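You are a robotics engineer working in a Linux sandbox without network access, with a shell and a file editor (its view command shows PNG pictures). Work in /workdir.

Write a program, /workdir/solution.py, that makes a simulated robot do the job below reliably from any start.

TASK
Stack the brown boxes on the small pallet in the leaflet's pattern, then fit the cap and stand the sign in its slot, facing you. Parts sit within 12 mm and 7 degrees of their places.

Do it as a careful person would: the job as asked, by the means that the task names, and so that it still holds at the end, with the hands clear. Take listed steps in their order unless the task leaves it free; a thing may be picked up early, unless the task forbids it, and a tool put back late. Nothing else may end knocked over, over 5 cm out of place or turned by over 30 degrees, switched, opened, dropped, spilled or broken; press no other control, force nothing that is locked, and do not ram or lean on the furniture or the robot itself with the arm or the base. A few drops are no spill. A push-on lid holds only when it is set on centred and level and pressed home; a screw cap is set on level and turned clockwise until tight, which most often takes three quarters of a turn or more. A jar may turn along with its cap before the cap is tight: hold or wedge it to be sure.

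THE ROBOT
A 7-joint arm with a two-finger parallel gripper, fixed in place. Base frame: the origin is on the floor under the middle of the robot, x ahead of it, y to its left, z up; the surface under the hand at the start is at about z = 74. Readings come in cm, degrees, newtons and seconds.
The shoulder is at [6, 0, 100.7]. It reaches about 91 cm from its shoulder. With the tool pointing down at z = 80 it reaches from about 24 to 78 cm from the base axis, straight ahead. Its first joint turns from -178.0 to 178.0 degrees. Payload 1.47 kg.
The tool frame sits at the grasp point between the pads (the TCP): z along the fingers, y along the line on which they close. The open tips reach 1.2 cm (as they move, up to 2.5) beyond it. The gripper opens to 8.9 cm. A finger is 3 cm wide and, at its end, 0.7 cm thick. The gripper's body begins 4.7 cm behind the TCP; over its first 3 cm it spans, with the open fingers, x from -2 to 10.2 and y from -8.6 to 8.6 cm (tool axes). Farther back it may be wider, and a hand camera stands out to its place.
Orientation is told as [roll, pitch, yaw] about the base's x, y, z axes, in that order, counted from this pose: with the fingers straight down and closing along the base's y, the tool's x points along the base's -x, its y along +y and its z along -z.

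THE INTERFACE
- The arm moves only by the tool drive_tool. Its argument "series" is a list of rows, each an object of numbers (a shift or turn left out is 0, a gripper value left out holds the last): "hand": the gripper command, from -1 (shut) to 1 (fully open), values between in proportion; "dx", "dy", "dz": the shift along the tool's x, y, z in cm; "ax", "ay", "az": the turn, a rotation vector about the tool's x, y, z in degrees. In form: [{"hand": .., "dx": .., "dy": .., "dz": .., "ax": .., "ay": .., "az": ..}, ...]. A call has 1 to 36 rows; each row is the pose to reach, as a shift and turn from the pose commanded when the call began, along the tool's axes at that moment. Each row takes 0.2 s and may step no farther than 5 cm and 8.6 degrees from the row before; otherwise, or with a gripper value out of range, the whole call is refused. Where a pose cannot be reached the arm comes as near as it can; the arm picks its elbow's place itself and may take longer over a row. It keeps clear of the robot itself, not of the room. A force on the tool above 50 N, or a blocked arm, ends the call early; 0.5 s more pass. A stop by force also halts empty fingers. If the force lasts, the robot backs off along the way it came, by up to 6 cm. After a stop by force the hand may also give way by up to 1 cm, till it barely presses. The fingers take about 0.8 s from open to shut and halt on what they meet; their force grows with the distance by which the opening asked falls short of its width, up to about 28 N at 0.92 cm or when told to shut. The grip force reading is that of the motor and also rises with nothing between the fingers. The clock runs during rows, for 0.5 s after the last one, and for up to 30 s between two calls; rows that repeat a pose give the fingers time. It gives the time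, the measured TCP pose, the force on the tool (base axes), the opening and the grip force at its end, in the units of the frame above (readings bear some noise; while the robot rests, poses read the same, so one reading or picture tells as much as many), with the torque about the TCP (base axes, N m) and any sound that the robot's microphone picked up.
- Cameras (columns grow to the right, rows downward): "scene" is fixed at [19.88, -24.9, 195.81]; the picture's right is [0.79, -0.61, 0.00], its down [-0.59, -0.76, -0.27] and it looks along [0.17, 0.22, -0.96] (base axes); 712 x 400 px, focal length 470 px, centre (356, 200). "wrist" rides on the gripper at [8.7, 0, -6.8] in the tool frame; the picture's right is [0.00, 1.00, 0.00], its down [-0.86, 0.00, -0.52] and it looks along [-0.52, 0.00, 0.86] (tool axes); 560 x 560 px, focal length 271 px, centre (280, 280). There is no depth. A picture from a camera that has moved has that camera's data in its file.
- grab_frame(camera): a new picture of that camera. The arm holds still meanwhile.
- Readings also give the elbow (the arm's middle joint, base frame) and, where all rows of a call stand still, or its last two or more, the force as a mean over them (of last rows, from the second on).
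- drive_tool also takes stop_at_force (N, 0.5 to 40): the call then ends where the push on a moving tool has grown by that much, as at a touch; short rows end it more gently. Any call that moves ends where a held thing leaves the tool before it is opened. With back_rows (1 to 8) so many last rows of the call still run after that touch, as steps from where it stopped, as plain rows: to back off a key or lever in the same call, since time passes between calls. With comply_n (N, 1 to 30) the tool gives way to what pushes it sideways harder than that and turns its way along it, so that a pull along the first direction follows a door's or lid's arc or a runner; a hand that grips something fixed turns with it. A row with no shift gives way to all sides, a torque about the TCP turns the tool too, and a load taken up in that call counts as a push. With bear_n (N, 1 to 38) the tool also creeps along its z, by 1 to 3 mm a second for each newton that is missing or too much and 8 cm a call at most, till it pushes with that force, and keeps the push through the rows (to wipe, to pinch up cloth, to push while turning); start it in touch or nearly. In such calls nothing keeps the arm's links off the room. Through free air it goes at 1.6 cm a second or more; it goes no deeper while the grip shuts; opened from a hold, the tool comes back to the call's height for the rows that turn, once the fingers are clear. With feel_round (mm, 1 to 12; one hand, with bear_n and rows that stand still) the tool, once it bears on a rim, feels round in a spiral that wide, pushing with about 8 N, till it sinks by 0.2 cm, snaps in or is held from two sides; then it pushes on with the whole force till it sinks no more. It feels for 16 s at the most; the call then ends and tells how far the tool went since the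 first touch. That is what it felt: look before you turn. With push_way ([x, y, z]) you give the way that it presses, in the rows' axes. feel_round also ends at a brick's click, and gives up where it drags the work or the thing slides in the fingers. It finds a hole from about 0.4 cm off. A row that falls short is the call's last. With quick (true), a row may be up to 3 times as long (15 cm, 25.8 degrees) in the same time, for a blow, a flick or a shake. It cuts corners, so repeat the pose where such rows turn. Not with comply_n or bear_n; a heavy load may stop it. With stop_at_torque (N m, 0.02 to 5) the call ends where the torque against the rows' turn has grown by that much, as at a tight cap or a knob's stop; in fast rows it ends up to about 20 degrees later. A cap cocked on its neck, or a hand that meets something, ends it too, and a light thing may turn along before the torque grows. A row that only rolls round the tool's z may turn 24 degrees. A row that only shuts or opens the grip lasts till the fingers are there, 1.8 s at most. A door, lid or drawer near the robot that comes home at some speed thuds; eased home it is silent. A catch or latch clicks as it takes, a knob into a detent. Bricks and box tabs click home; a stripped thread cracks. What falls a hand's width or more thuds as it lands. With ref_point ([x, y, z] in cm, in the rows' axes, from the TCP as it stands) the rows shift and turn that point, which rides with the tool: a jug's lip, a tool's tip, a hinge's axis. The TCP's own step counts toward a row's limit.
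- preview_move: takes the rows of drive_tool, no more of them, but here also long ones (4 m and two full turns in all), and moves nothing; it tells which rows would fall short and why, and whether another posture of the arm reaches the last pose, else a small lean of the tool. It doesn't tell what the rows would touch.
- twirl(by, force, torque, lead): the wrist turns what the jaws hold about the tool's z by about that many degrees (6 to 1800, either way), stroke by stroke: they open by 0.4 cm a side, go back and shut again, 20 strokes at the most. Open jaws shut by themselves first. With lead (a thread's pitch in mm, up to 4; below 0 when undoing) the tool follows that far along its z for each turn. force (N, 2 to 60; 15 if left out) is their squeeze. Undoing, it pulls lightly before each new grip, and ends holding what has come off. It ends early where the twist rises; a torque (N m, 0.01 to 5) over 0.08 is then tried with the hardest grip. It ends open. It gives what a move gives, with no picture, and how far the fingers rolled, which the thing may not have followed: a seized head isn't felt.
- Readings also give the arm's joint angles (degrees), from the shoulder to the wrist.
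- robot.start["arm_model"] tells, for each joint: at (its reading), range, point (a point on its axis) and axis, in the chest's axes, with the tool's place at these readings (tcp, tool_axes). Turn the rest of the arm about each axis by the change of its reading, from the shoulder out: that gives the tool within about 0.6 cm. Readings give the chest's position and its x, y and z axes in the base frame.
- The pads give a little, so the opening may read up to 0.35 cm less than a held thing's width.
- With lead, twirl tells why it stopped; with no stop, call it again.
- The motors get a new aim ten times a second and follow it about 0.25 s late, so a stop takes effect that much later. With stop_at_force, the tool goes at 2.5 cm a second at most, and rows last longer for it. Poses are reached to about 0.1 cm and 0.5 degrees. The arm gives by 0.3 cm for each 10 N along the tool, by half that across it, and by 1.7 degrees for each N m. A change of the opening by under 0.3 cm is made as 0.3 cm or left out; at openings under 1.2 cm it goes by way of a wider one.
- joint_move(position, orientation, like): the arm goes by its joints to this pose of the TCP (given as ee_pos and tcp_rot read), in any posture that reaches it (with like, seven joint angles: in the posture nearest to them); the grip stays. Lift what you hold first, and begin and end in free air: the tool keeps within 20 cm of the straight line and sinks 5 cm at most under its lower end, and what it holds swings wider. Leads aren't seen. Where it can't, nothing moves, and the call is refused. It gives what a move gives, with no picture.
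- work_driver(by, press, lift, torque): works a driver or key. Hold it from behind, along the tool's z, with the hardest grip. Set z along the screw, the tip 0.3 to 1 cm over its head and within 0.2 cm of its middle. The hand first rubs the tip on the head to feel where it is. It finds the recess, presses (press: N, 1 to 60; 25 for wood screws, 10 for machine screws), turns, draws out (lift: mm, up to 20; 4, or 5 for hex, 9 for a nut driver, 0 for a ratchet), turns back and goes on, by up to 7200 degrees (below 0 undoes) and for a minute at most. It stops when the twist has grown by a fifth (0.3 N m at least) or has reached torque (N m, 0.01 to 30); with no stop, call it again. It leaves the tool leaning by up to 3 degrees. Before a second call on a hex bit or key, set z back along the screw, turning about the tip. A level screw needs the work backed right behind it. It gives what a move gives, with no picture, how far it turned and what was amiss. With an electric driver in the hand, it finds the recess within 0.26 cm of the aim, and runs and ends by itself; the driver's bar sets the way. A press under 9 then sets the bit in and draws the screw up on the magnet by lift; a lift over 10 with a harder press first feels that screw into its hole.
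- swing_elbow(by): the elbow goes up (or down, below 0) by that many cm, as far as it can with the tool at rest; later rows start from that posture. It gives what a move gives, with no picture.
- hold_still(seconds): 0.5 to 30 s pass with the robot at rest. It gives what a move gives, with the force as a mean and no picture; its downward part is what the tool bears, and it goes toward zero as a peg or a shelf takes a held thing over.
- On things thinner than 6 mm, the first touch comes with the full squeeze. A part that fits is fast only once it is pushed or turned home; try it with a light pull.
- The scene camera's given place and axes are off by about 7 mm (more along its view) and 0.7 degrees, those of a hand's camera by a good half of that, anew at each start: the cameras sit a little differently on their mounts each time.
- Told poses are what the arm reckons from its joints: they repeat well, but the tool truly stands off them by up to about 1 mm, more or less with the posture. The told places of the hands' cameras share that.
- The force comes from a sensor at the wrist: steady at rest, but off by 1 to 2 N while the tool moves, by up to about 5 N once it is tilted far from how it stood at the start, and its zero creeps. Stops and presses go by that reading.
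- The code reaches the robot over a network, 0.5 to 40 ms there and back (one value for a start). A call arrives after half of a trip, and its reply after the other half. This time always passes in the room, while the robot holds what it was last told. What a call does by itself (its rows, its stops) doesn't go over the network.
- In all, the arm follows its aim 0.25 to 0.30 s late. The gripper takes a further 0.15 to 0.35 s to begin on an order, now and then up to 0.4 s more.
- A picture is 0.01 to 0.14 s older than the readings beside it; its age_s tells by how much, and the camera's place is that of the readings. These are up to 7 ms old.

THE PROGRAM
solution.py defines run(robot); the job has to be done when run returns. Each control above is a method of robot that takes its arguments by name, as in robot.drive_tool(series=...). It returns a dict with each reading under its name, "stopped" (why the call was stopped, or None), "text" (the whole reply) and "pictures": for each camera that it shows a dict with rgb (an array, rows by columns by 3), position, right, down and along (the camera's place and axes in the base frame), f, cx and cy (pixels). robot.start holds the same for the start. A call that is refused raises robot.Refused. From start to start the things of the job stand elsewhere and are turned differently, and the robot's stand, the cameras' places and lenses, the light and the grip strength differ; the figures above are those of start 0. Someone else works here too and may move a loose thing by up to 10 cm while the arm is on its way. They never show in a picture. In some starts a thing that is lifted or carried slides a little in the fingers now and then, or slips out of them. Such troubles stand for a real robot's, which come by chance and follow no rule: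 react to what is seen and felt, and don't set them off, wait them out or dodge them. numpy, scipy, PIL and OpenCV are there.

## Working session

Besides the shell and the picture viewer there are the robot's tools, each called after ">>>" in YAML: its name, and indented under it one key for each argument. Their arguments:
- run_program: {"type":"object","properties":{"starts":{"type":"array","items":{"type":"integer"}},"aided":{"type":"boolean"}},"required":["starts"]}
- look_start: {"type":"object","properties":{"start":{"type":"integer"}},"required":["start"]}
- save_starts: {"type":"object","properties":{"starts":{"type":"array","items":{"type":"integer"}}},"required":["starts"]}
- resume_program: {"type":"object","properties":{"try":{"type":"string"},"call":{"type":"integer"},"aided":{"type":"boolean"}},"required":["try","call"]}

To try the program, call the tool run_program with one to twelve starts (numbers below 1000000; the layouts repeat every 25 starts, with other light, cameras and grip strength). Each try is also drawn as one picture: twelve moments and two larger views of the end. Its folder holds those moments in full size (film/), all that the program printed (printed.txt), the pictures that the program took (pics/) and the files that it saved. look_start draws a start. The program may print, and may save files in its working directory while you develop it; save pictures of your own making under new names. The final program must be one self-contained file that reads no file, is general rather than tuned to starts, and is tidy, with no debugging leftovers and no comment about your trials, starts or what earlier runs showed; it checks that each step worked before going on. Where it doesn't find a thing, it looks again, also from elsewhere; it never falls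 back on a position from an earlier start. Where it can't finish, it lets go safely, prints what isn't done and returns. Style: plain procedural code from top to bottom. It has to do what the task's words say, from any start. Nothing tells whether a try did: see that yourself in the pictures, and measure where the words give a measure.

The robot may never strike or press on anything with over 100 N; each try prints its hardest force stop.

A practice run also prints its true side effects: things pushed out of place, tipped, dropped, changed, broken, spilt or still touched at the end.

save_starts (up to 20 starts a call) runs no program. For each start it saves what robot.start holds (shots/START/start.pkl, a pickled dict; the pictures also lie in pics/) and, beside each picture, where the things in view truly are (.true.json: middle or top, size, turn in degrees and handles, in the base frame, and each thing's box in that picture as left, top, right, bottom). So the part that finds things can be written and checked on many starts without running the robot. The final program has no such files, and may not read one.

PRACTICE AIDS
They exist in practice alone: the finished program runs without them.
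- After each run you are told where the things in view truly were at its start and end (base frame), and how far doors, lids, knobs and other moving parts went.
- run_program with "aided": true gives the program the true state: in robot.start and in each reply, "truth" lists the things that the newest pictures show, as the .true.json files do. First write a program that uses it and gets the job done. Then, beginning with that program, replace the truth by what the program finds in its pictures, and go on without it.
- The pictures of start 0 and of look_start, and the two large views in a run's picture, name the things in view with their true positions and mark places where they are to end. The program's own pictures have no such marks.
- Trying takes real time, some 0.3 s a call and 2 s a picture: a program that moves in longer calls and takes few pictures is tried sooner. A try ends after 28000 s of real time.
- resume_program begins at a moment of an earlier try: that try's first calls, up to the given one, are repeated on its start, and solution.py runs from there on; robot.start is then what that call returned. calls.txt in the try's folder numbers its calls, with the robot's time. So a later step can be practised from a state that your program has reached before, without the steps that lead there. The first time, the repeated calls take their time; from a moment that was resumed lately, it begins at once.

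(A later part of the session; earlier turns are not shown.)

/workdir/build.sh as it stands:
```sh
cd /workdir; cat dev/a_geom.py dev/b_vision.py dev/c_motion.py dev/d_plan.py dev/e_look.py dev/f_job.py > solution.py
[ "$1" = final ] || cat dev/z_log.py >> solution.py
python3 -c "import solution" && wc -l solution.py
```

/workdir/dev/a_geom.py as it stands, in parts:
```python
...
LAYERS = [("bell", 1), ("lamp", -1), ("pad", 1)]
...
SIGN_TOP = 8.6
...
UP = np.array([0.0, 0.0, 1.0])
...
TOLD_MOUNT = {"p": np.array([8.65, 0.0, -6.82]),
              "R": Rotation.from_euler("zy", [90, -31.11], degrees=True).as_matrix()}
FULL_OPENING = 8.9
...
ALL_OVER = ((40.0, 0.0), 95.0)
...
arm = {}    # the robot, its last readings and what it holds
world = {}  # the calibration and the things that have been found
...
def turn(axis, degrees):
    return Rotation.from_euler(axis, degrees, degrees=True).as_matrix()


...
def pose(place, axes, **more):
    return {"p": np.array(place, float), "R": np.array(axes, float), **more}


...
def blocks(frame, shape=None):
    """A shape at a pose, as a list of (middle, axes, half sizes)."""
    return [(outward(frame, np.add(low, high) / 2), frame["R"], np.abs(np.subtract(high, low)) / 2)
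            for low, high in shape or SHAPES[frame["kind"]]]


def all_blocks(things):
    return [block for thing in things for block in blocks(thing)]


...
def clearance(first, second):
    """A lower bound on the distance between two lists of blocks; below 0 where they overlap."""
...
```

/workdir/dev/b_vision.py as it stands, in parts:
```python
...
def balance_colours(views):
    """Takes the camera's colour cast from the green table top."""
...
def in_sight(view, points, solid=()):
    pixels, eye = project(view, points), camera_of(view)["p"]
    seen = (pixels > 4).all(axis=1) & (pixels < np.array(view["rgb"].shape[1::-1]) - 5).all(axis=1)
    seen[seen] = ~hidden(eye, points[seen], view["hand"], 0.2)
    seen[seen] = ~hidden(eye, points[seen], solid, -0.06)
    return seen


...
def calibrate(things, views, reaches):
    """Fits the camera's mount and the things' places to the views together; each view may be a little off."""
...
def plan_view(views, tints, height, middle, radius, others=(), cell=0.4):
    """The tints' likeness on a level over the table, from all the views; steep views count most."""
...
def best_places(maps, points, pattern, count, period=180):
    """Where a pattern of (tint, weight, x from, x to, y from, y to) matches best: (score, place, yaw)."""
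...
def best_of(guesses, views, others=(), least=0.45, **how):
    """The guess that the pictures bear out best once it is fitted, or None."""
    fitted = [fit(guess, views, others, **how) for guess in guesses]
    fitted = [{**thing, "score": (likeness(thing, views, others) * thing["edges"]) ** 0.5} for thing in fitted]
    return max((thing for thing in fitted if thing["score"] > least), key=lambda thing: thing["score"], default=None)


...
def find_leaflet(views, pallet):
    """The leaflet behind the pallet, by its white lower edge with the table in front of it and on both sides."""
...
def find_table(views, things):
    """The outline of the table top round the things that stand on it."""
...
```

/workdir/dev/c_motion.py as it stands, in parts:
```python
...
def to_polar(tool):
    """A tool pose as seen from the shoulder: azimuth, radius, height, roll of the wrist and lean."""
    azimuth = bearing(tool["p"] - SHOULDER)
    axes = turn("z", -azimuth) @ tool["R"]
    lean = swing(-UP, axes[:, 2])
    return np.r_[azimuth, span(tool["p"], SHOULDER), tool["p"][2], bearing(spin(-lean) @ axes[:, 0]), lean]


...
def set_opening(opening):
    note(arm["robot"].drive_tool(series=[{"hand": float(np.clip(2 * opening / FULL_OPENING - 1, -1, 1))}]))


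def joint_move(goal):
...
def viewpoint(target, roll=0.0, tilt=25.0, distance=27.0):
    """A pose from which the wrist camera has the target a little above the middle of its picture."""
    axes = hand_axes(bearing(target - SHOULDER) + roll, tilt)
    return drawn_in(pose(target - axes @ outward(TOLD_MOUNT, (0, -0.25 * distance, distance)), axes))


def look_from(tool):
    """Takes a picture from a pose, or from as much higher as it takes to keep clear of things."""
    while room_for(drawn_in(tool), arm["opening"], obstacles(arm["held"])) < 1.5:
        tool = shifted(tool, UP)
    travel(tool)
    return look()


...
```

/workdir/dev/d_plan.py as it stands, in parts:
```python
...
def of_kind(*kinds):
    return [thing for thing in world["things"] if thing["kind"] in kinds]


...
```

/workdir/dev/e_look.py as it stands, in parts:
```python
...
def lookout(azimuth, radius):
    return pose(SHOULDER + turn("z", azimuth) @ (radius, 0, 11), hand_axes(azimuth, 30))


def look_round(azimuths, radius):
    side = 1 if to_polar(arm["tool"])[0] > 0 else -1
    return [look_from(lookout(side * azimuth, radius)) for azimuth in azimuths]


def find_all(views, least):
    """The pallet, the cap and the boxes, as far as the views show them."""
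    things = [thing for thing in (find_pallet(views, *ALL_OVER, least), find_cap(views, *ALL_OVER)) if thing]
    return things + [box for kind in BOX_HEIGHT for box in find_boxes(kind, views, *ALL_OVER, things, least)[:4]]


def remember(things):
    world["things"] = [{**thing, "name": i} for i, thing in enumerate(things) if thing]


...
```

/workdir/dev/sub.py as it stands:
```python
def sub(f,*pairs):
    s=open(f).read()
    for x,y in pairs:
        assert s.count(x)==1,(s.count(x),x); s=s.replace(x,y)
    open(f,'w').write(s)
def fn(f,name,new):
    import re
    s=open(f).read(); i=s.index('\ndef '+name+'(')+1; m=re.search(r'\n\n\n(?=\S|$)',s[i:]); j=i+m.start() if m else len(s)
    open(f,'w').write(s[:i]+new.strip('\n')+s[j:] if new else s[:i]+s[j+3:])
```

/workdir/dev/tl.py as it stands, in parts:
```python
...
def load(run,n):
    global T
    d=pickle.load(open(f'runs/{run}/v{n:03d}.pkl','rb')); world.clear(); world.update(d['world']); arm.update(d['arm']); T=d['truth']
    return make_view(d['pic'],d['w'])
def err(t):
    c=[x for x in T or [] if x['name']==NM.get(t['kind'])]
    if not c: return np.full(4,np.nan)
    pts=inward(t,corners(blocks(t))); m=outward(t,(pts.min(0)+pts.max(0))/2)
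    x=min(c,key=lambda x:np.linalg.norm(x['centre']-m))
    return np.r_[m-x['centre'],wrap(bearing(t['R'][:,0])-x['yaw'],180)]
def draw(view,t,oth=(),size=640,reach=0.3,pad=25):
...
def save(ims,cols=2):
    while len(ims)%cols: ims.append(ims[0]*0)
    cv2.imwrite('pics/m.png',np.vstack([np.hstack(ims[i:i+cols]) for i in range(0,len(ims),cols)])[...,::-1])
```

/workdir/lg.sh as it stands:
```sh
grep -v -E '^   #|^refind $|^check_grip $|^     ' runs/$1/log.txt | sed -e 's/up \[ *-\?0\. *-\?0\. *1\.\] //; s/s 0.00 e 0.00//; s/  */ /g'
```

```bash
cd /workdir && cat > t.py <<'EOF'
exec(open('dev/tl.py').read())
for r in ['011_start9','011_start8']:
    V=[load(r,n) for n in range(1,9)]; TT=sum([pickle.load(open(f'runs/{r}/v{n:03d}.pkl','rb'))['truth'] for n in range(1,9)],[]); T=TT
    world['mount']=dict(TOLD_MOUNT); t0=time.time()
    a=find_all(V[:5],.35); s0=a[0]['score']; calibrate(a,V,(.8,.4,.2)); th=find_all(V[:5],.55); calibrate(th,V,(.3,.2))
    x=[x for x in T if x['name']=='header sign'][0]; print(x['centre'],x['yaw'])
    views=V[:5]
    low, _ = plan_view(views, ("bell",), SIGN_TOP - 5.4, *ALL_OVER)
    high, points = plan_view(views, ("bell",), SIGN_TOP - 0.6, *ALL_OVER)
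    places = best_places({"bell": np.sqrt(low["bell"] * high["bell"])}, points, [("bell", 1.5, -6.5, 6.5, -0.3, 0.3)], 12)
    for s,p,y in places:
        g=pose(p+.6*UP,turn('z',y),kind='sign'); f=best_of([g],views,th,0)
        print(round(s,2),p,y,round(clearance(blocks(g),all_blocks(th)),2),f and (f['score'],f['edges']))
    g=pose(np.r_[x['centre'][:2],74+SIGN_TOP],turn('z',x['yaw']),kind='sign'); print(best_of([g],views,th,0))
    if r[-1]=='9': save([draw(v,g,th,400) for v in views if in_sight(v,g['p'][None]).any()],3)
EOF
python3 t.py
```

```text
[59.0, -35.5, 78.5] 0.0
0.96 [69.  41.4 82. ] 145.0 -0.75 (0.31849516786778526, 0.22935779816513763)
0.87 [ 45.4 -25.   82. ] 30.0 -2.5 None
0.7 [38.2 56.2 82. ] 135.0 -2.6 (0.4066676760501041, 0.28378378378378377)
0.62 [37.4 12.2 82. ] 90.0 -2.56 (0.5690307747371226, 0.47368421052631576)
{'p': array([ 59.02, -35.58,  82.6 ]), 'R': array([[ 1., -0.,  0.],
       [ 0.,  1.,  0.],
       [ 0.,  0.,  1.]]), 'kind': 'sign', 'edges': 1.0, 'score': 0.8772877816548835}
[64.0, -45.5, 78.5] 0.0
0.73 [42.2  9.8 82. ] 85.0 -2.46 (0.5374198140641673, 0.4594594594594595)
0.59 [57.4 41.8 82. ] 80.0 -2.6 None
0.59 [57.  39.4 82. ] 80.0 -2.6 None
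0.58 [44.2 -9.  82. ] 130.0 -2.6 (0.46024002941579967, 0.3709677419354839)
0.54 [41.4 46.2 82. ] 40.0 -2.6 (0.33689912767975966, 0.291044776119403)
0.54 [43.4 47.8 82. ] 40.0 -2.6 (0.4760940142424984, 0.45384615384615384)
0.53 [ 63.8 -45.4  82. ] 0.0 5.0 (0.7416467620953737, 0.8740740740740741)
{'p': array([ 63.9 , -45.61,  82.6 ]), 'R': array([[ 1.  ,  0.01,  0.  ],
       [-0.01,  1.  ,  0.  ],
       [ 0.  ,  0.  ,  1.  ]]), 'kind': 'sign', 'edges': 0.8740740740740741, 'score': 0.7415761249856349}
```

View /workdir/pics/m.png

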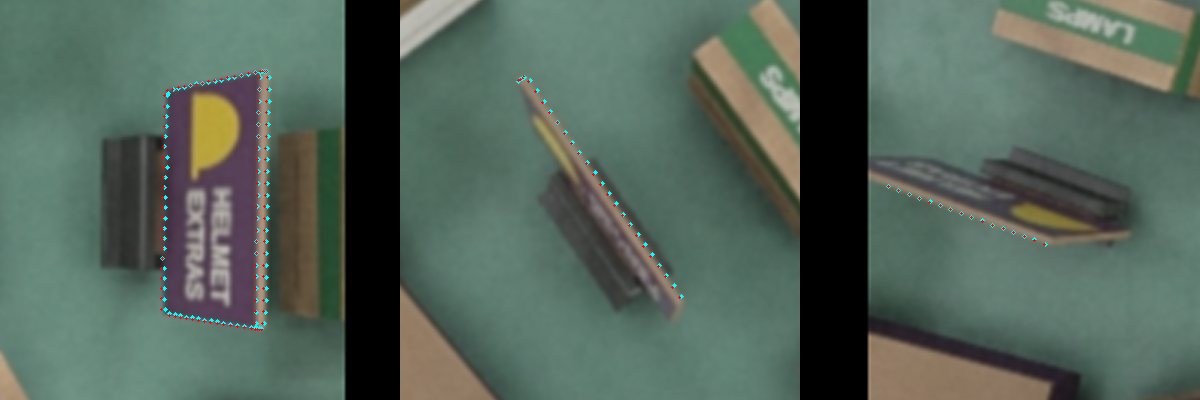

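```bash
cd /workdir && cat > e.py <<'EOF'
exec(open('dev/sub.py').read())
fn('dev/b_vision.py','find_sign','''
def find_sign(views, middle, radius, others=()):
    """The upright sign; each view has its own say, since some show it edge on."""
    guesses = []
    for view in views:
        low, _ = plan_view([view], ("bell",), SIGN_TOP - 5.4, middle, radius)
        high, points = plan_view([view], ("bell",), SIGN_TOP - 0.6, middle, radius)
        both = {"bell": np.sqrt(low["bell"] * high["bell"])}
        places = best_places(both, points, [("bell", 1.5, -6.5, 6.5, -0.3, 0.3)], 12)
        signs = [pose(place + 0.6 * UP, turn("z", yaw), kind="sign") for _, place, yaw in places]
        guesses += [sign for sign in signs if clearance(blocks(sign), all_blocks(others)) > -0.3][:3]
    return best_of(guesses, views, others, 0.55)
''')
fn('dev/e_look.py','survey','''
def survey():
    """Calibrates the wrist camera and finds everything on the table."""
    set_opening(FULL_OPENING)
    azimuth = to_polar(arm["tool"])[0]
    for radius, aside in product((48, 38, 58), (0, 25, -25, 50, -50)):
        if joint_move(lookout(azimuth + aside, radius)):
            break
    views = []
    for widest, count, radius in ((70, 5, 48), (88, 6, 58), (80, 5, 38)):
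        views += look_round(np.linspace(widest, -widest, count), radius)
        balance_colours(views)
        remember(find_all(views, 0.35))
        if not of_kind("pallet"):
            continue
        close = [look_from(viewpoint(of_kind("pallet")[0]["p"], *how)) for how in ((-120, 0), (0, 25), (120, 10))]
        calibrate(world["things"], views + close, (0.8, 0.4, 0.2))
        things = find_all(views, 0.55)
        calibrate(things, views + close, (0.3, 0.2))
        sign = find_sign(views, *ALL_OVER, things)
        if sign and len(things) == 2 + 4 * len(LAYERS):
            things += [sign, pose(sign["p"] - SIGN_TOP * UP, sign["R"], kind="holder")]
            world["outline"] = find_table(views, things)
            remember(things + [find_leaflet(views, things[0])])
            return
    raise RuntimeError("not all of the things were found")
''')
EOF
python3 e.py; cat > t.py <<'EOF'
exec(open('dev/tl.py').read())
for r in sorted(glob.glob('runs/011*')):
    r=r[5:]; V=[load(r,n) for n in range(1,9)]; TT=sum([pickle.load(open(f'runs/{r}/v{n:03d}.pkl','rb'))['truth'] for n in range(1,9)],[]); 
    load(r,10); T=TT; th=world['things'][:14]; t0=time.time()
    sg=find_sign(V[:5],*ALL_OVER,th)
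    print(r,sg and (round(sg['score'],2),err(sg).round(2)),round(time.time()-t0))
EOF
python3 t.py; cat dev/tp.py
```

```text
011_start1 (0.97, array([ 0.03, -0.13,  0.  , -0.12])) 3
011_start12 (0.9, array([ 0.2 ,  0.14,  0.  , -0.23])) 3
011_start14 (0.93, array([0.  , 0.01, 0.  , 0.04])) 3
011_start18 (0.98, array([-0.01,  0.04,  0.  , -0.08])) 3
011_start22 (0.9, array([ 0.09, -0.01,  0.  , -0.07])) 3
011_start3 (0.94, array([ 0.06, -0.17,  0.  , -0.15])) 3
011_start4 (0.97, array([-0.1 , -0.03,  0.  ,  0.04])) 3
011_start7 (0.98, array([ 0.14, -0.12,  0.  ,  0.01])) 3
011_start8 (0.74, array([-0.1 , -0.11,  0.  , -0.49])) 3
011_start9 (0.88, array([ 0.02, -0.08,  0.  ,  0.01])) 3
import sys,pickle,time,glob,json
exec(''.join(open('dev/'+f+'.py').read() for f in ('a_geom','b_vision','c_motion','d_plan')))
np.set_printoptions(precision=1,suppress=True,linewidth=200)
K={'bell box':'bell','lamp box':'lamp','pad box':'pad','small pallet':'pallet','pallet cap':'cap','header sign':'sign','leaflet':'leaflet'}
def layout(n):
    T=sum([json.load(open(f))['things'] for f in glob.glob(f'shots/{n}/pics/*.true.json')],[])
    th=[]
    for t in T:
        k=K.get(t['name'])
        if not k or k=='leaflet' or any(span(x['p'],t['centre'])<.5 for x in th): continue
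        z={'pallet':77,'cap':76.4,'sign':82.6}.get(k,t['centre'][2])
        th.append(pose([*t['centre'][:2],z],turn('z',t['yaw']+(90 if k=='pallet' else 0)),kind=k))
    world.clear(); world.update(things=th,table=74.)
    if not of_kind('pallet'):
        s=of_kind('sign')[0]; R=s['R']@turn('z',-90); th.append(pose(s['p']-R@[40.5,4,5.6],R,kind='pallet'))
    else: of_kind('pallet')[0]['R']=of_kind('pallet')[0]['R']@turn('z',-90)
    P=of_kind('pallet')[0]
    if not of_kind('sign'): th.append(compose(P,pose([40.5,4,5.6],turn('z',90),kind='sign')))
    s=of_kind('sign')[0]; th.append(pose(s['p']-8.6*UP,s['R'],kind='holder'))
    for i,t in enumerate(th): t['name']=i
    pts=inward(P,corners(all_blocks(th)))[:,:2]; world['area']=pts.min(0),pts.max(0)
def bring(b,goals,log):
    p=plan_carry(b,goals); tag=''
    if not p: p=plan_carry(b,free_spots(b)); tag='R'
    if p:
        g=p[0]; t=angle_between(g['R'][:,2],-UP)
        log.append(f"{tag}{b['kind'][0]}"+(f"t{t:.0f}" if t>1 else '')+('n' if g['opening']-g['width']<1.5 else '')); b.update(p=p[1]['p'],R=p[1]['R']); return True
    S=stack_places(); c=[x for x in of_kind(*BOX_HEIGHT) if x is not b and not any(miss(x,s)<.1 for s in S) and clearance(blocks(x),blocks(b)+way_in(b))<1.5 and any(grips(x))]
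    if c: return bring(c[0],[],log)
    d=plan_drag(b)
    if not d: log.append('FAIL %s %s'%(b['kind'],b['p'])); return False
    log.append(f"D{b['kind'][0]}{span(b['p'],SHOULDER):.0f}/{len(d[1])}/t{angle_between(d[0]['R'][:,2],-UP):.0f}"); b['p']=b['p']+d[1][:6][-1]; return True
if __name__=='__main__':
  for n in map(int,sys.argv[1:]) if sys.argv[1:] else range(25):
    t0=time.time(); layout(n); log=[]; S=stack_places(); ok=True
    for s in S:
        for _ in range(8):
            if not ok or any(miss(b,s)<.1 for b in of_kind(s['kind'])): break
            loose=[b for b in of_kind(*BOX_HEIGHT) if not any(miss(b,x)<.1 for x in S)]
            hem=[b['name'] for b in loose if hemmed_in(b,s)]
            c=sorted([b for b in loose if b['kind']==s['kind']],key=lambda b:(b['name'] not in hem,-span(b['p'],SHOULDER)))
            if not c: world['things'].append({**s,'name':len(world['things'])}); log.append('-'); break
            b=next((b for b in c if plan_carry(b,both_ways(s))),c[0])
            o=[x for x in loose if x['name'] in hem and x is not b]
            ok=bring(o[0],[],log) if o else bring(b,both_ways(s),log)
    P=of_kind('pallet')[0]
    bring(of_kind('cap')[0],both_ways({**shifted(P,12.9*UP),'kind':'cap'}),log)
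    bring(of_kind('sign')[0],[{**shifted(P,21.2*UP),'kind':'sign'}],log)
    print(n,' '.join(log),round(time.time()-t0,1))
```

```bash
cd /workdir && sh build.sh
```

```text
1472 solution.py
```

>>> run_program:
  starts: [3,4,7,2,5,6,10,11,13,15,17,19]
  aided: true

```text
start 3: the program ran to its end; ended at 949 s after 452 calls; force stops 0; side effects: none; picture: runs/014_start3/film.png
truly, at the start (base frame, cm): bell box middle [37.4, 4.9, 76.6], turned -12.0 degrees; bell box middle [62.2, 24.9, 76.6], turned 7.0 degrees; bell box middle [32.3, -6.5, 76.6], turned -75.0 degrees; bell box middle [43.7, 37.1, 76.6], turned 119.0 degrees; lamp box middle [53.0, 7.3, 76.1], turned 20.0 degrees; lamp box middle [36.3, 25.0, 76.1], turned 7.0 degrees; lamp box middle [34.3, -36.5, 76.1], turned -30.0 degrees; lamp box middle [36.4, -60.3, 76.1], turned -40.0 degrees; pad box middle [38.1, 15.1, 75.6], turned -33.0 degrees; pad box middle [57.3, 16.4, 75.6], turned -4.0 degrees; pad box middle [63.9, 39.8, 75.6], turned 123.0 degrees; pad box middle [59.9, -60.2, 75.6], turned -156.0 degrees; pallet cap middle [53.8, -33.0, 76.3], turned -95.0 degrees; header sign middle [54.0, -50.5, 78.5], turned 0.0 degrees; small pallet middle [50.0, -10.0, 75.5], turned -90.0 degrees; leaflet middle [80.4, -27.8, 87.3], turned -95.0 degrees
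truly, at the end (base frame, cm): bell box middle [47.5, -4.4, 79.6], turned 0.0 degrees; bell box middle [44.4, -12.7, 79.6], turned -90.0 degrees; lamp box middle [44.4, -7.5, 84.3], turned -90.0 degrees; lamp box middle [47.5, -15.6, 84.3], turned 0.0 degrees; pallet cap middle [50.0, -10.0, 89.7], turned -90.0 degrees; header sign middle [50.1, -10.0, 94.0], turned -90.0 degrees
Trouble: the lamp is not where it was
Trouble: the cap was not found
Trouble: the cap was not found
Trouble: the cap was not found
Trouble: the cap was not found
Trouble: the cap was not found
Not done: fitting the cap, standing the sign
calls 452 pics 141 cpu 156

start 4: the program ran to its end; ended at 907 s after 450 calls; force stops 0; side effects: none; picture: runs/014_start4/film.png
truly, at the start (base frame, cm): bell box middle [30.7, -13.5, 76.6], turned -5.0 degrees; bell box middle [40.2, 6.4, 76.6], turned 16.0 degrees; bell box middle [33.3, -38.0, 76.6], turned 2.0 degrees; bell box middle [39.9, 34.3, 76.6], turned 146.0 degrees; lamp box middle [69.1, 32.2, 76.1], turned 116.0 degrees; lamp box middle [46.7, 23.9, 76.1], turned -179.0 degrees; lamp box middle [35.2, -27.5, 76.1], turned 20.0 degrees; lamp box middle [61.9, -57.8, 76.1], turned -130.0 degrees; pad box middle [40.5, 15.0, 75.6], turned 0.0 degrees; pad box middle [32.3, -5.2, 75.6], turned 167.0 degrees; pad box middle [58.4, 31.3, 75.6], turned 109.0 degrees; pad box middle [38.1, -50.7, 75.6], turned 155.0 degrees; pallet cap middle [52.1, -35.7, 76.3], turned -90.0 degrees; header sign middle [54.0, -50.5, 78.5], turned 0.0 degrees; small pallet middle [50.0, -10.0, 75.5], turned -90.0 degrees
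truly, at the end (base frame, cm): bell box middle [44.4, -12.7, 79.6], turned -90.0 degrees; bell box middle [47.5, -4.4, 79.6], turned 0.0 degrees; bell box middle [55.6, -7.5, 79.6], turned -90.0 degrees; lamp box middle [52.7, -4.4, 84.3], turned 180.0 degrees; lamp box middle [44.4, -7.3, 84.3], turned 90.0 degrees; pallet cap middle [49.9, -10.1, 89.7], turned -90.0 degrees; header sign middle [50.0, -10.1, 94.0], turned -90.0 degrees
Trouble: the cap was not found
Trouble: the cap was not found
Trouble: the cap was not found
Trouble: the cap was not found
Trouble: the cap was not found
Not done: fitting the cap, standing the sign
calls 450 pics 140 cpu 130

start 7: the program ran to its end; ended at 971 s after 472 calls; force stops 0; side effects: none; picture: runs/014_start7/film.png
truly, at the start (base frame, cm): bell box middle [23.0, 43.8, 76.6], turned -66.0 degrees; bell box middle [46.0, 69.2, 76.6], turned -37.0 degrees; bell box middle [47.8, 16.7, 76.6], turned 23.0 degrees; bell box middle [8.0, 69.3, 76.6], turned 143.0 degrees; lamp box middle [34.3, 52.0, 76.1], turned -154.0 degrees; lamp box middle [3.4, 58.6, 76.1], turned -163.0 degrees; lamp box middle [31.6, 27.7, 76.1], turned 116.0 degrees; lamp box middle [69.6, -2.7, 76.1], turned 116.0 degrees; pad box middle [26.7, 62.2, 75.6], turned -131.0 degrees; pad box middle [12.6, 49.2, 75.6], turned 48.0 degrees; pad box middle [26.0, 77.9, 75.6], turned -26.0 degrees; pad box middle [58.0, -3.4, 75.6], turned 138.0 degrees; pallet cap middle [66.6, 26.4, 76.3], turned -153.0 degrees; header sign middle [77.4, 13.1, 78.5], turned 45.0 degrees; small pallet middle [45.9, 38.9, 75.5], turned -45.0 degrees
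truly, at the end (base frame, cm): bell box middle [43.8, 33.1, 79.6], turned 135.0 degrees; bell box middle [40.1, 41.1, 79.6], turned 45.0 degrees; pallet cap middle [46.0, 38.9, 89.7], turned 135.0 degrees; header sign middle [46.0, 38.9, 94.0], turned -45.0 degrees
Trouble: the lamp is not where it was
Trouble: the lamp is not where it was
Trouble: the cap was not found
Trouble: the cap was not found
Trouble: the cap was not found
Trouble: the cap was not found
Trouble: the cap was not found
Not done: fitting the cap, standing the sign
calls 472 pics 148 cpu 147

start 2: the program ran to its end; ended at 904 s after 474 calls; force stops 0; side effects: none; picture: runs/014_start2/film.png
truly, at the start (base frame, cm): bell box middle [37.2, 3.2, 76.6], turned 11.0 degrees; bell box middle [50.9, 20.0, 76.6], turned -177.0 degrees; bell box middle [31.4, -31.1, 76.6], turned 60.0 degrees; bell box middle [35.3, 37.0, 76.6], turned 68.0 degrees; lamp box middle [65.8, 4.3, 76.1], turned -177.0 degrees; lamp box middle [36.5, 22.6, 76.1], turned -102.0 degrees; lamp box middle [32.9, -8.7, 76.1], turned -90.0 degrees; lamp box middle [41.3, -65.1, 76.1], turned -168.0 degrees; pad box middle [34.3, 11.0, 75.6], turned 3.0 degrees; pad box middle [50.8, 4.3, 75.6], turned 20.0 degrees; pad box middle [63.3, 25.5, 75.6], turned 105.0 degrees; pad box middle [35.8, -45.9, 75.6], turned -28.0 degrees; pallet cap middle [53.1, -41.8, 76.3], turned -95.0 degrees; header sign middle [54.0, -55.5, 78.5], turned 0.0 degrees; small pallet middle [50.0, -15.0, 75.5], turned -90.0 degrees
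truly, at the end (base frame, cm): bell box middle [44.4, -17.6, 79.6], turned -90.0 degrees; bell box middle [47.5, -9.4, 79.6], turned -180.0 degrees; bell box middle [55.6, -12.3, 79.6], turned -90.0 degrees; lamp box middle [47.4, -20.6, 84.3], turned -179.0 degrees; lamp box middle [44.4, -12.5, 84.3], turned -90.0 degrees; pallet cap middle [50.1, -15.0, 89.7], turned -90.0 degrees; header sign middle [50.1, -15.0, 94.0], turned -90.0 degrees
Trouble: the cap was not found
Trouble: the cap was not found
Trouble: the cap was not found
Trouble: the cap was not found
Trouble: the cap was not found
Not done: fitting the cap, standing the sign
calls 474 pics 132 cpu 150

start 5: the program ran to its end; ended at 857 s after 414 calls; force stops 0; side effects: none; picture: runs/014_start5/film.png
truly, at the start (base frame, cm): bell box middle [32.1, -12.1, 76.6], turned -59.0 degrees; bell box middle [55.6, 25.7, 76.6], turned 8.0 degrees; bell box middle [39.6, -33.6, 76.6], turned 12.0 degrees; bell box middle [36.6, 34.1, 76.6], turned -151.0 degrees; lamp box middle [44.2, 5.0, 76.1], turned -3.0 degrees; lamp box middle [62.0, 8.2, 76.1], turned -13.0 degrees; lamp box middle [31.5, 5.9, 76.1], turned 133.0 degrees; lamp box middle [36.8, -60.3, 76.1], turned 0.0 degrees; pad box middle [39.9, 19.7, 75.6], turned 40.0 degrees; pad box middle [52.1, 42.4, 75.6], turned 158.0 degrees; pad box middle [50.1, 33.4, 75.6], turned 5.0 degrees; pad box middle [35.1, -47.0, 75.6], turned 30.0 degrees; pallet cap middle [57.7, -39.5, 76.3], turned 86.0 degrees; header sign middle [54.0, -50.5, 78.5], turned 0.0 degrees; small pallet middle [50.0, -10.0, 75.5], turned -90.0 degrees
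truly, at the end (base frame, cm): bell box middle [44.5, -12.7, 79.6], turned -90.0 degrees; bell box middle [47.5, -4.4, 79.6], turned 180.0 degrees; lamp box middle [47.5, -15.6, 84.3], turned 0.0 degrees; lamp box middle [44.5, -7.3, 84.3], turned -90.0 degrees; pallet cap middle [50.2, -10.0, 89.7], turned 90.0 degrees; header sign middle [50.2, -9.9, 94.0], turned -90.0 degrees
Trouble: the cap was not found
Trouble: the cap was not found
Trouble: the cap was not found
Trouble: the cap was not found
Trouble: the cap was not found
Not done: fitting the cap, standing the sign
calls 414 pics 132 cpu 141

start 6: the program ran to its end; ended at 873 s after 417 calls; force stops 0; side effects: none; picture: runs/014_start6/film.png
truly, at the start (base frame, cm): bell box middle [44.4, 20.8, 76.6], turned 180.0 degrees; bell box middle [43.6, 48.6, 76.6], turned 3.0 degrees; bell box middle [40.5, -29.5, 76.6], turned 9.0 degrees; bell box middle [45.2, 31.8, 76.6], turned 17.0 degrees; lamp box middle [60.9, 10.5, 76.1], turned -21.0 degrees; lamp box middle [31.4, 32.6, 76.1], turned 13.0 degrees; lamp box middle [33.8, -21.4, 76.1], turned -9.0 degrees; lamp box middle [37.6, -54.3, 76.1], turned 50.0 degrees; pad box middle [35.0, 10.3, 75.6], turned 104.0 degrees; pad box middle [61.7, 26.6, 75.6], turned -56.0 degrees; pad box middle [70.9, 40.1, 75.6], turned -13.0 degrees; pad box middle [32.4, -40.7, 75.6], turned -68.0 degrees; pallet cap middle [57.3, -30.8, 76.3], turned -175.0 degrees; header sign middle [54.0, -45.5, 78.5], turned 0.0 degrees; small pallet middle [50.0, -5.0, 75.5], turned -90.0 degrees; leaflet middle [81.4, -20.4, 87.3], turned -94.0 degrees
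truly, at the end (base frame, cm): bell box middle [44.4, -7.5, 79.6], turned 90.0 degrees; bell box middle [47.4, 0.7, 79.6], turned 1.0 degrees; lamp box middle [47.5, -10.6, 84.3], turned 0.0 degrees; lamp box middle [44.4, -2.5, 84.3], turned -90.0 degrees; pallet cap middle [50.0, -5.0, 89.7], turned 90.0 degrees; header sign middle [50.0, -5.0, 94.0], turned -90.0 degrees
Trouble: the cap was not found
Trouble: the cap was not found
Trouble: the cap was not found
Trouble: the cap was not found
Trouble: the cap was not found
Not done: fitting the cap, standing the sign
calls 417 pics 132 cpu 142

start 10: the program ran to its end; ended at 881 s after 428 calls; force stops 0; side effects: none; picture: runs/014_start10/film.png
truly, at the start (base frame, cm): bell box middle [30.2, 23.0, 76.6], turned -53.0 degrees; bell box middle [19.3, 61.5, 76.6], turned 38.0 degrees; bell box middle [50.4, 7.6, 76.6], turned 45.0 degrees; bell box middle [31.5, 68.3, 76.6], turned 102.0 degrees; lamp box middle [18.4, 42.2, 76.1], turned 109.0 degrees; lamp box middle [7.0, 54.9, 76.1], turned 31.0 degrees; lamp box middle [40.6, 10.6, 76.1], turned 80.0 degrees; lamp box middle [63.5, -2.9, 76.1], turned -54.0 degrees; pad box middle [-4.4, 62.0, 75.6], turned 101.0 degrees; pad box middle [34.3, 48.8, 75.6], turned 61.0 degrees; pad box middle [15.8, 72.5, 75.6], turned 9.0 degrees; pad box middle [86.0, 6.1, 75.6], turned -155.0 degrees; pallet cap middle [65.8, 23.6, 76.3], turned -41.0 degrees; header sign middle [73.9, 9.6, 78.5], turned 45.0 degrees; small pallet middle [42.4, 35.4, 75.5], turned -45.0 degrees
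truly, at the end (base frame, cm): bell box middle [40.4, 29.8, 79.6], turned 135.0 degrees; bell box middle [36.7, 37.8, 79.6], turned 45.0 degrees; bell box middle [48.3, 33.5, 79.6], turned 45.0 degrees; lamp box middle [44.7, 29.8, 84.3], turned 45.0 degrees; lamp box middle [36.7, 33.5, 84.3], turned 135.0 degrees; pallet cap middle [42.4, 35.8, 89.7], turned 135.0 degrees; header sign middle [42.4, 35.8, 94.0], turned -44.0 degrees
Trouble: the cap was not found
Trouble: the cap was not found
Trouble: the cap was not found
Trouble: the cap was not found
Trouble: the cap was not found
Not done: fitting the cap, standing the sign
calls 428 pics 132 cpu 136

start 11: the program ran to its end; ended at 846 s after 411 calls; force stops 0; side effects: none; picture: runs/014_start11/film.png
truly, at the start (base frame, cm): bell box middle [30.6, 37.1, 76.6], turned 42.0 degrees; bell box middle [-0.3, 54.7, 76.6], turned 32.0 degrees; bell box middle [57.8, -0.8, 76.6], turned 39.0 degrees; bell box middle [20.3, 49.3, 76.6], turned -125.0 degrees; lamp box middle [43.5, 57.7, 76.1], turned 101.0 degrees; lamp box middle [16.7, 35.5, 76.1], turned -32.0 degrees; lamp box middle [52.1, 4.6, 76.1], turned 54.0 degrees; lamp box middle [81.3, -10.4, 76.1], turned -17.0 degrees; pad box middle [33.6, 17.8, 75.6], turned -64.0 degrees; pad box middle [12.5, 65.5, 75.6], turned 25.0 degrees; pad box middle [28.8, 68.3, 75.6], turned 45.0 degrees; pad box middle [66.8, -9.1, 75.6], turned 41.0 degrees; pallet cap middle [69.6, 13.5, 76.3], turned 31.0 degrees; header sign middle [81.0, 2.5, 78.5], turned 45.0 degrees; small pallet middle [49.5, 28.3, 75.5], turned -45.0 degrees; leaflet middle [86.6, 34.8, 87.3], turned -52.0 degrees
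truly, at the end (base frame, cm): bell box middle [47.4, 22.6, 79.6], turned -45.0 degrees; bell box middle [43.8, 30.4, 79.6], turned -135.0 degrees; lamp box middle [43.7, 26.2, 84.3], turned 135.0 degrees; lamp box middle [51.8, 22.5, 84.3], turned 45.0 degrees; pallet cap middle [49.7, 28.4, 89.7], turned -45.0 degrees; header sign middle [49.7, 28.4, 94.0], turned -45.0 degrees
Trouble: the cap was not found
Trouble: the cap was not found
Trouble: the cap was not found
Trouble: the cap was not found
Trouble: the cap was not found
Not done: fitting the cap, standing the sign
calls 411 pics 132 cpu 136

start 13: the program ran to its end; ended at 866 s after 414 calls; force stops 0; side effects: none; picture: runs/014_start13/film.png
truly, at the start (base frame, cm): bell box middle [45.3, 22.6, 76.6], turned -161.0 degrees; bell box middle [67.2, 42.7, 76.6], turned 180.0 degrees; bell box middle [41.3, -19.5, 76.6], turned 9.0 degrees; bell box middle [46.7, 57.8, 76.6], turned 159.0 degrees; lamp box middle [38.2, 6.4, 76.1], turned -79.0 degrees; lamp box middle [41.9, 40.3, 76.1], turned 4.0 degrees; lamp box middle [41.1, -10.4, 76.1], turned -13.0 degrees; lamp box middle [44.6, -44.1, 76.1], turned -91.0 degrees; pad box middle [40.7, 31.1, 75.6], turned -2.0 degrees; pad box middle [70.3, 30.4, 75.6], turned 131.0 degrees; pad box middle [60.6, 54.4, 75.6], turned 67.0 degrees; pad box middle [38.9, -31.2, 75.6], turned -4.0 degrees; pallet cap middle [62.9, -20.8, 76.3], turned -82.0 degrees; header sign middle [59.0, -35.5, 78.5], turned 0.0 degrees; small pallet middle [55.0, 5.0, 75.5], turned -90.0 degrees
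truly, at the end (base frame, cm): bell box middle [52.5, 10.6, 79.6], turned 180.0 degrees; bell box middle [49.4, 2.5, 79.6], turned 90.0 degrees; lamp box middle [49.5, 7.6, 84.3], turned 90.0 degrees; lamp box middle [52.5, -0.7, 84.3], turned 0.0 degrees; pallet cap middle [55.1, 5.0, 89.7], turned 90.0 degrees; header sign middle [55.1, 5.0, 94.0], turned -90.0 degrees
Trouble: the cap was not found
Trouble: the cap was not found
Trouble: the cap was not found
Trouble: the cap was not found
Trouble: the cap was not found
Not done: fitting the cap, standing the sign
calls 414 pics 132 cpu 142

start 15: the program ran to its end; ended at 958 s after 454 calls; force stops 0; side effects: none; picture: runs/014_start15/film.png
truly, at the start (base frame, cm): bell box middle [32.2, 8.2, 76.6], turned 63.0 degrees; bell box middle [53.9, 35.3, 76.6], turned -23.0 degrees; bell box middle [33.3, -5.9, 76.6], turned -95.0 degrees; bell box middle [40.4, 50.0, 76.6], turned -96.0 degrees; lamp box middle [52.6, 18.0, 76.1], turned -14.0 degrees; lamp box middle [37.2, 32.2, 76.1], turned -177.0 degrees; lamp box middle [35.0, -18.9, 76.1], turned -171.0 degrees; lamp box middle [68.5, -45.4, 76.1], turned -135.0 degrees; pad box middle [37.2, 22.2, 75.6], turned 177.0 degrees; pad box middle [52.5, 26.3, 75.6], turned 3.0 degrees; pad box middle [71.8, 47.8, 75.6], turned -131.0 degrees; pad box middle [34.9, -47.7, 75.6], turned 34.0 degrees; pallet cap middle [55.2, -21.4, 76.3], turned -90.0 degrees; header sign middle [54.0, -40.5, 78.5], turned 0.0 degrees; small pallet middle [50.0, 0.0, 75.5], turned -90.0 degrees
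truly, at the end (base frame, cm): bell box middle [44.4, -2.7, 79.6], turned -90.0 degrees; bell box middle [47.5, 5.6, 79.6], turned 0.0 degrees; bell box middle [52.7, -5.7, 79.6], turned 180.0 degrees; lamp box middle [55.6, -2.7, 84.3], turned 90.0 degrees; lamp box middle [47.5, -5.7, 84.3], turned -180.0 degrees; lamp box middle [44.5, 2.5, 84.3], turned 90.0 degrees; pad box middle [44.4, -2.5, 88.0], turned -90.0 degrees; pad box middle [52.5, -5.6, 88.0], turned -180.0 degrees; pallet cap middle [50.1, 0.0, 89.7], turned 90.0 degrees; header sign middle [50.1, 0.0, 94.0], turned -90.0 degrees
Trouble: the pad is not where it was
Trouble: the cap was not found
Trouble: the cap was not found
Trouble: the cap was not found
Trouble: the cap was not found
Trouble: the cap was not found
Not done: fitting the cap, standing the sign
calls 454 pics 141 cpu 155

start 17: the program ran to its end; ended at 879 s after 441 calls; force stops 0; side effects: none; picture: runs/014_start17/film.png
truly, at the start (base frame, cm): bell box middle [23.9, 41.8, 76.6], turned 51.0 degrees; bell box middle [23.2, 75.3, 76.6], turned 64.0 degrees; bell box middle [52.1, 14.3, 76.6], turned -114.0 degrees; bell box middle [-0.4, 60.9, 76.6], turned 140.0 degrees; lamp box middle [30.1, 30.7, 76.1], turned 159.0 degrees; lamp box middle [9.8, 51.0, 76.1], turned 51.0 degrees; lamp box middle [40.1, 19.5, 76.1], turned 106.0 degrees; lamp box middle [74.4, -1.6, 76.1], turned 80.0 degrees; pad box middle [17.1, 46.5, 75.6], turned 43.0 degrees; pad box middle [28.6, 67.9, 75.6], turned -140.0 degrees; pad box middle [14.3, 81.2, 75.6], turned -158.0 degrees; pad box middle [62.3, 3.9, 75.6], turned 55.0 degrees; pallet cap middle [67.3, 24.2, 76.3], turned -49.0 degrees;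 header sign middle [77.4, 13.1, 78.5], turned 45.0 degrees; small pallet middle [45.9, 38.9, 75.5], turned -45.0 degrees
truly, at the end (base frame, cm): bell box middle [43.8, 33.2, 79.6], turned -45.0 degrees; bell box middle [40.1, 41.2, 79.6], turned -135.0 degrees; lamp box middle [40.1, 36.9, 84.3], turned -45.0 degrees; lamp box middle [48.2, 33.3, 84.3], turned 45.0 degrees; pallet cap middle [45.8, 39.0, 89.7], turned 135.0 degrees; header sign middle [45.8, 39.0, 94.0], turned -45.0 degrees
Trouble: the cap was not found
Trouble: the cap was not found
Trouble: the cap was not found
Trouble: the cap was not found
Trouble: the cap was not found
Not done: fitting the cap, standing the sign
calls 441 pics 134 cpu 132

start 19: the simulator could not run this start; take another
```

```bash
cd /workdir && sh lg.sh 014_start5 | tail -32 | cut -c1-200; grep -n -A12 '^slot_in' runs/014_start5/log.txt | grep pic; python3 dev/stats.py 014 | cut -c1-400
```

```text
refind -> True pad11 [39.9 19.76 75.6 ] 40.5 s 0.95 e 0.95 moved [-0.02 -0.03 0. ] miss 0.04 ERR [0. 0.06 0. ] 0 tilt 0
refind -> True pad11 [39.9 19.76 75.6 ] 40.6 s 0.91 e 0.87 moved [-0. -0. 0.] miss 0.01 ERR [0. 0.06 0. ] 1 tilt 0
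set_down pad [ 44.49 -12.52 88. ] -90.0 
check_grip -> [-0.05 -0. 0.05] [-0. 0.01 -0. ] ERR [ 0.05 0.15 -0.07] 0 tilt 0
refind -> True pad11 [ 44.56 -12.74 88. ] -90.0 s 0.91 e 0.86 moved [ 0.07 -0.22 0. ] miss 0.23 ERR [ 0.06 -0.04 0. ] -0 tilt 0
look_over [50.09 -9.92 88. ]
refind -> True pad10 [55.69 -7.39 88. ] -89.9 s 0.97 e 1.00 moved [0.01 0.01 0. ] miss 0.02 ERR [0.09 0.11 0. ] 0 tilt 0
refind -> True pad11 [ 44.57 -12.6 88. ] -90.0 s 0.98 e 1.00 moved [0.01 0.14 0. ] miss 0.14 ERR [0.07 0.1 0. ] 0 tilt 0
refind -> True pad12 [ 52.79 -15.57 88. ] 179.8 s 0.98 e 1.00 moved [ 0.02 -0. 0. ] miss 0.02 ERR [0.09 0.13 0. ] -0 tilt 0
refind -> True pad13 [47.59 -4.38 88. ] 0.3 s 0.95 e 0.95 moved [ 0.02 -0.01 0. ] miss 0.03 ERR [0.09 0.02 0. ] 0 tilt 0
pick_up cap1 [ 57.84 -39.43 76.4 ] 86.2 s 0.89 e 1.00 grip [0. 0. 3.04] [-56.57 0. -0. 0. ] open 4.5
refind -> True cap1 [ 57.77 -39.39 76.4 ] 86.1 s 0.98 e 1.00 moved [-0.07 0.04 0. ] miss 0.09 ERR [0.07 0.11 0.03] 0 tilt 0
refind -> True cap1 [ 57.77 -39.4 76.4 ] 86.2 s 0.78 e 0.64 moved [ 0. -0.01 0. ] miss 0.02 ERR [0.07 0.1 0.03] 0 tilt 0
set_down cap [50.18 -9.97 89.8 ] 90.0 
check_grip -> [ 0.01 0. -0.09] [0. 0.05 0. ] ERR [0.03 0.07 0.04] 0 tilt 0
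refind -> True cap1 [50.23 -9.96 89.8 ] 90.0 s 0.97 e 1.00 moved [0.05 0.02 0. ] miss 0.06 ERR [0.03 0.04 0.02] -0 tilt 0
pick_up sign14 [ 54.11 -50.49 82.6 ] -0.1 s 0.94 e 0.98 grip [ 0. 0. -1.14] [46.25 0. -0. 0. ] open 2.4
refind -> True sign14 [ 54.04 -50.52 82.6 ] 0.1 s 0.74 e 0.82 moved [-0.07 -0.03 0. ] miss 0.09 ERR [ 0.04 -0.02 0. ] 0 tilt 0
refind -> True cap1 [50.26 -9.93 89.8 ] 90.0 s 0.98 e 1.00 moved [0.03 0.03 0. ] miss 0.04 ERR [0.06 0.07 0.02] -0 tilt 0
slot_in sign [50.26 -9.93 98.05] -90.0 
refind -> True sign14 [50.3 -9.87 98.05] -89.6 s 0.86 e 0.76 moved [0.05 0.06 0. ] miss 0.11 ERR [ 0.1 0.03 -0.05] 0 tilt 0
refind -> False cap1 [50.26 -9.93 89.8 ] 90.0 s 0.98 e 1.00 moved [0. 0. 0.] miss 0.00 ERR [0.06 0.07 0.02] -0 tilt 0
search cap1 [50.26 -9.93 89.8 ] 90.0 s 0.98 e 1.00
TROUBLE the cap was not found
search cap1 [50.26 -9.93 89.8 ] 90.0 s 0.98 e 1.00
TROUBLE the cap was not found
search cap1 [50.26 -9.93 89.8 ] 90.0 s 0.98 e 1.00
TROUBLE the cap was not found
search cap1 [50.26 -9.93 89.8 ] 90.0 s 0.98 e 1.00
TROUBLE the cap was not found
search cap1 [50.26 -9.93 89.8 ] 90.0 s 0.98 e 1.00
TROUBLE the cap was not found
461-   # 280 pic 71
463-   # 282 pic 72
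014_start10 picks 14 ins 4 el 103 j7 138 F 3 miss pad10 0.41 !the cap was not found
014_start11 picks 14 ins 1 el 106 j7 150 F 2 slide bell2 [0.01 0.37] 0.1 ERR [0.08 0.03 0. ] -0 tilt 0 !the cap was not found
014_start13 picks 14 ins 1 el 106 j7 139 F 3 slide bell3 [-0.08  0.33] -0.1 ERR [-0.14 0.07 -0.03] -0 tilt 0 slide lamp6 [-0.01  0.34] -0.0 ERR [-0.14 0.08 -0.12] -0 tilt 0 slide lamp8 [-0.01  0.76] -0.0 ERR [-0.09 0.13 -0.13] -0 tilt 0 slide lamp9 [0.02 0.29] -3.4 ERR [-0.05 0.03 -0.13] -0 tilt 3 miss pad13 0.51 !the cap was not found
014_start15 picks 15 ins 1 el 106 j7 134 F 5 !the pad is not where it was found pad12 [-4.29 -7.7 ] z75.6 up [0. 0. 1.] slide pad12 [0.11 0.21] -3.0 ERR [ 0.1 0.14 -0.23] 0 tilt 1 !the cap was not found
014_start17 picks 14 ins 4 el 106 j7 144 F 5 miss pad13 1.15 !the cap was not found
014_start19 picks 9 ins 0 el 109 j7 143 F 4 slide bell2 [-2.47  2.08] -56.8 ERR [0.77 0.99 1.81] -1 tilt 55 !the bell has slid too far in the fingers slide bell2 [1.29 1.68] 0.0 ERR [-0.17 0.04 0.11] -0 tilt 1 !the bell did not come to rest at its place found bell3 [-1.38 -0.88] z83.5 up [0.5 0.87 0.02] found bell4 [-2.91 -2.96] z75.1 up [ 0.93 -0.35 0.08] found bell5 [-7.78 -9.4 ] z81.3 up [-0.21
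014_start2 picks 14 ins 1 el 104 j7 157 F 3 slide pad12 [-0.16  0.39] -0.0 ERR [-0.07 0.11 -0.38] -0 tilt 0 !the cap was not found
014_start3 picks 15 ins 1 el 108 j7 154 F 4 slide bell2 [-0.01  0.57] 0.0 ERR [ 0.02 -0.12 -0.02] -0 tilt 0 miss bell2 0.41 !the lamp is not where it was found lamp6 [0.03 0.04] z76.1 up [0. 0. 1.] slide pad12 [-0.07  0.94] 0.1 ERR [ 0.01 -0.08 -0.27] -1 tilt 1 !the cap was not found
014_start4 picks 15 ins 1 el 106 j7 136 F 4 miss lamp9 0.92 miss lamp9 0.56 slide pad11 [-0.15  0.38] 0.1 ERR [-0.25 0.07 -0.37] 0 tilt 0 miss pad11 0.42 !the cap was not found
014_start5 picks 14 ins 1 el 111 j7 140 F 3 !the cap was not found
014_start6 picks 14 ins 1 el 108 j7 132 F 3 !the cap was not found
014_start7 picks 16 ins 1 el 106 j7 130 F 5 !the lamp is not where it was found lamp7 [-4.98 -5.96] z76.1 up [0. 0. 1.] miss lamp7 0.44 found lamp7 [ 0.04 -0.02] z76.1 up [0. 0. 1.] !the cap was not found
scores [0.53 0.6  0.74 0.91]
```

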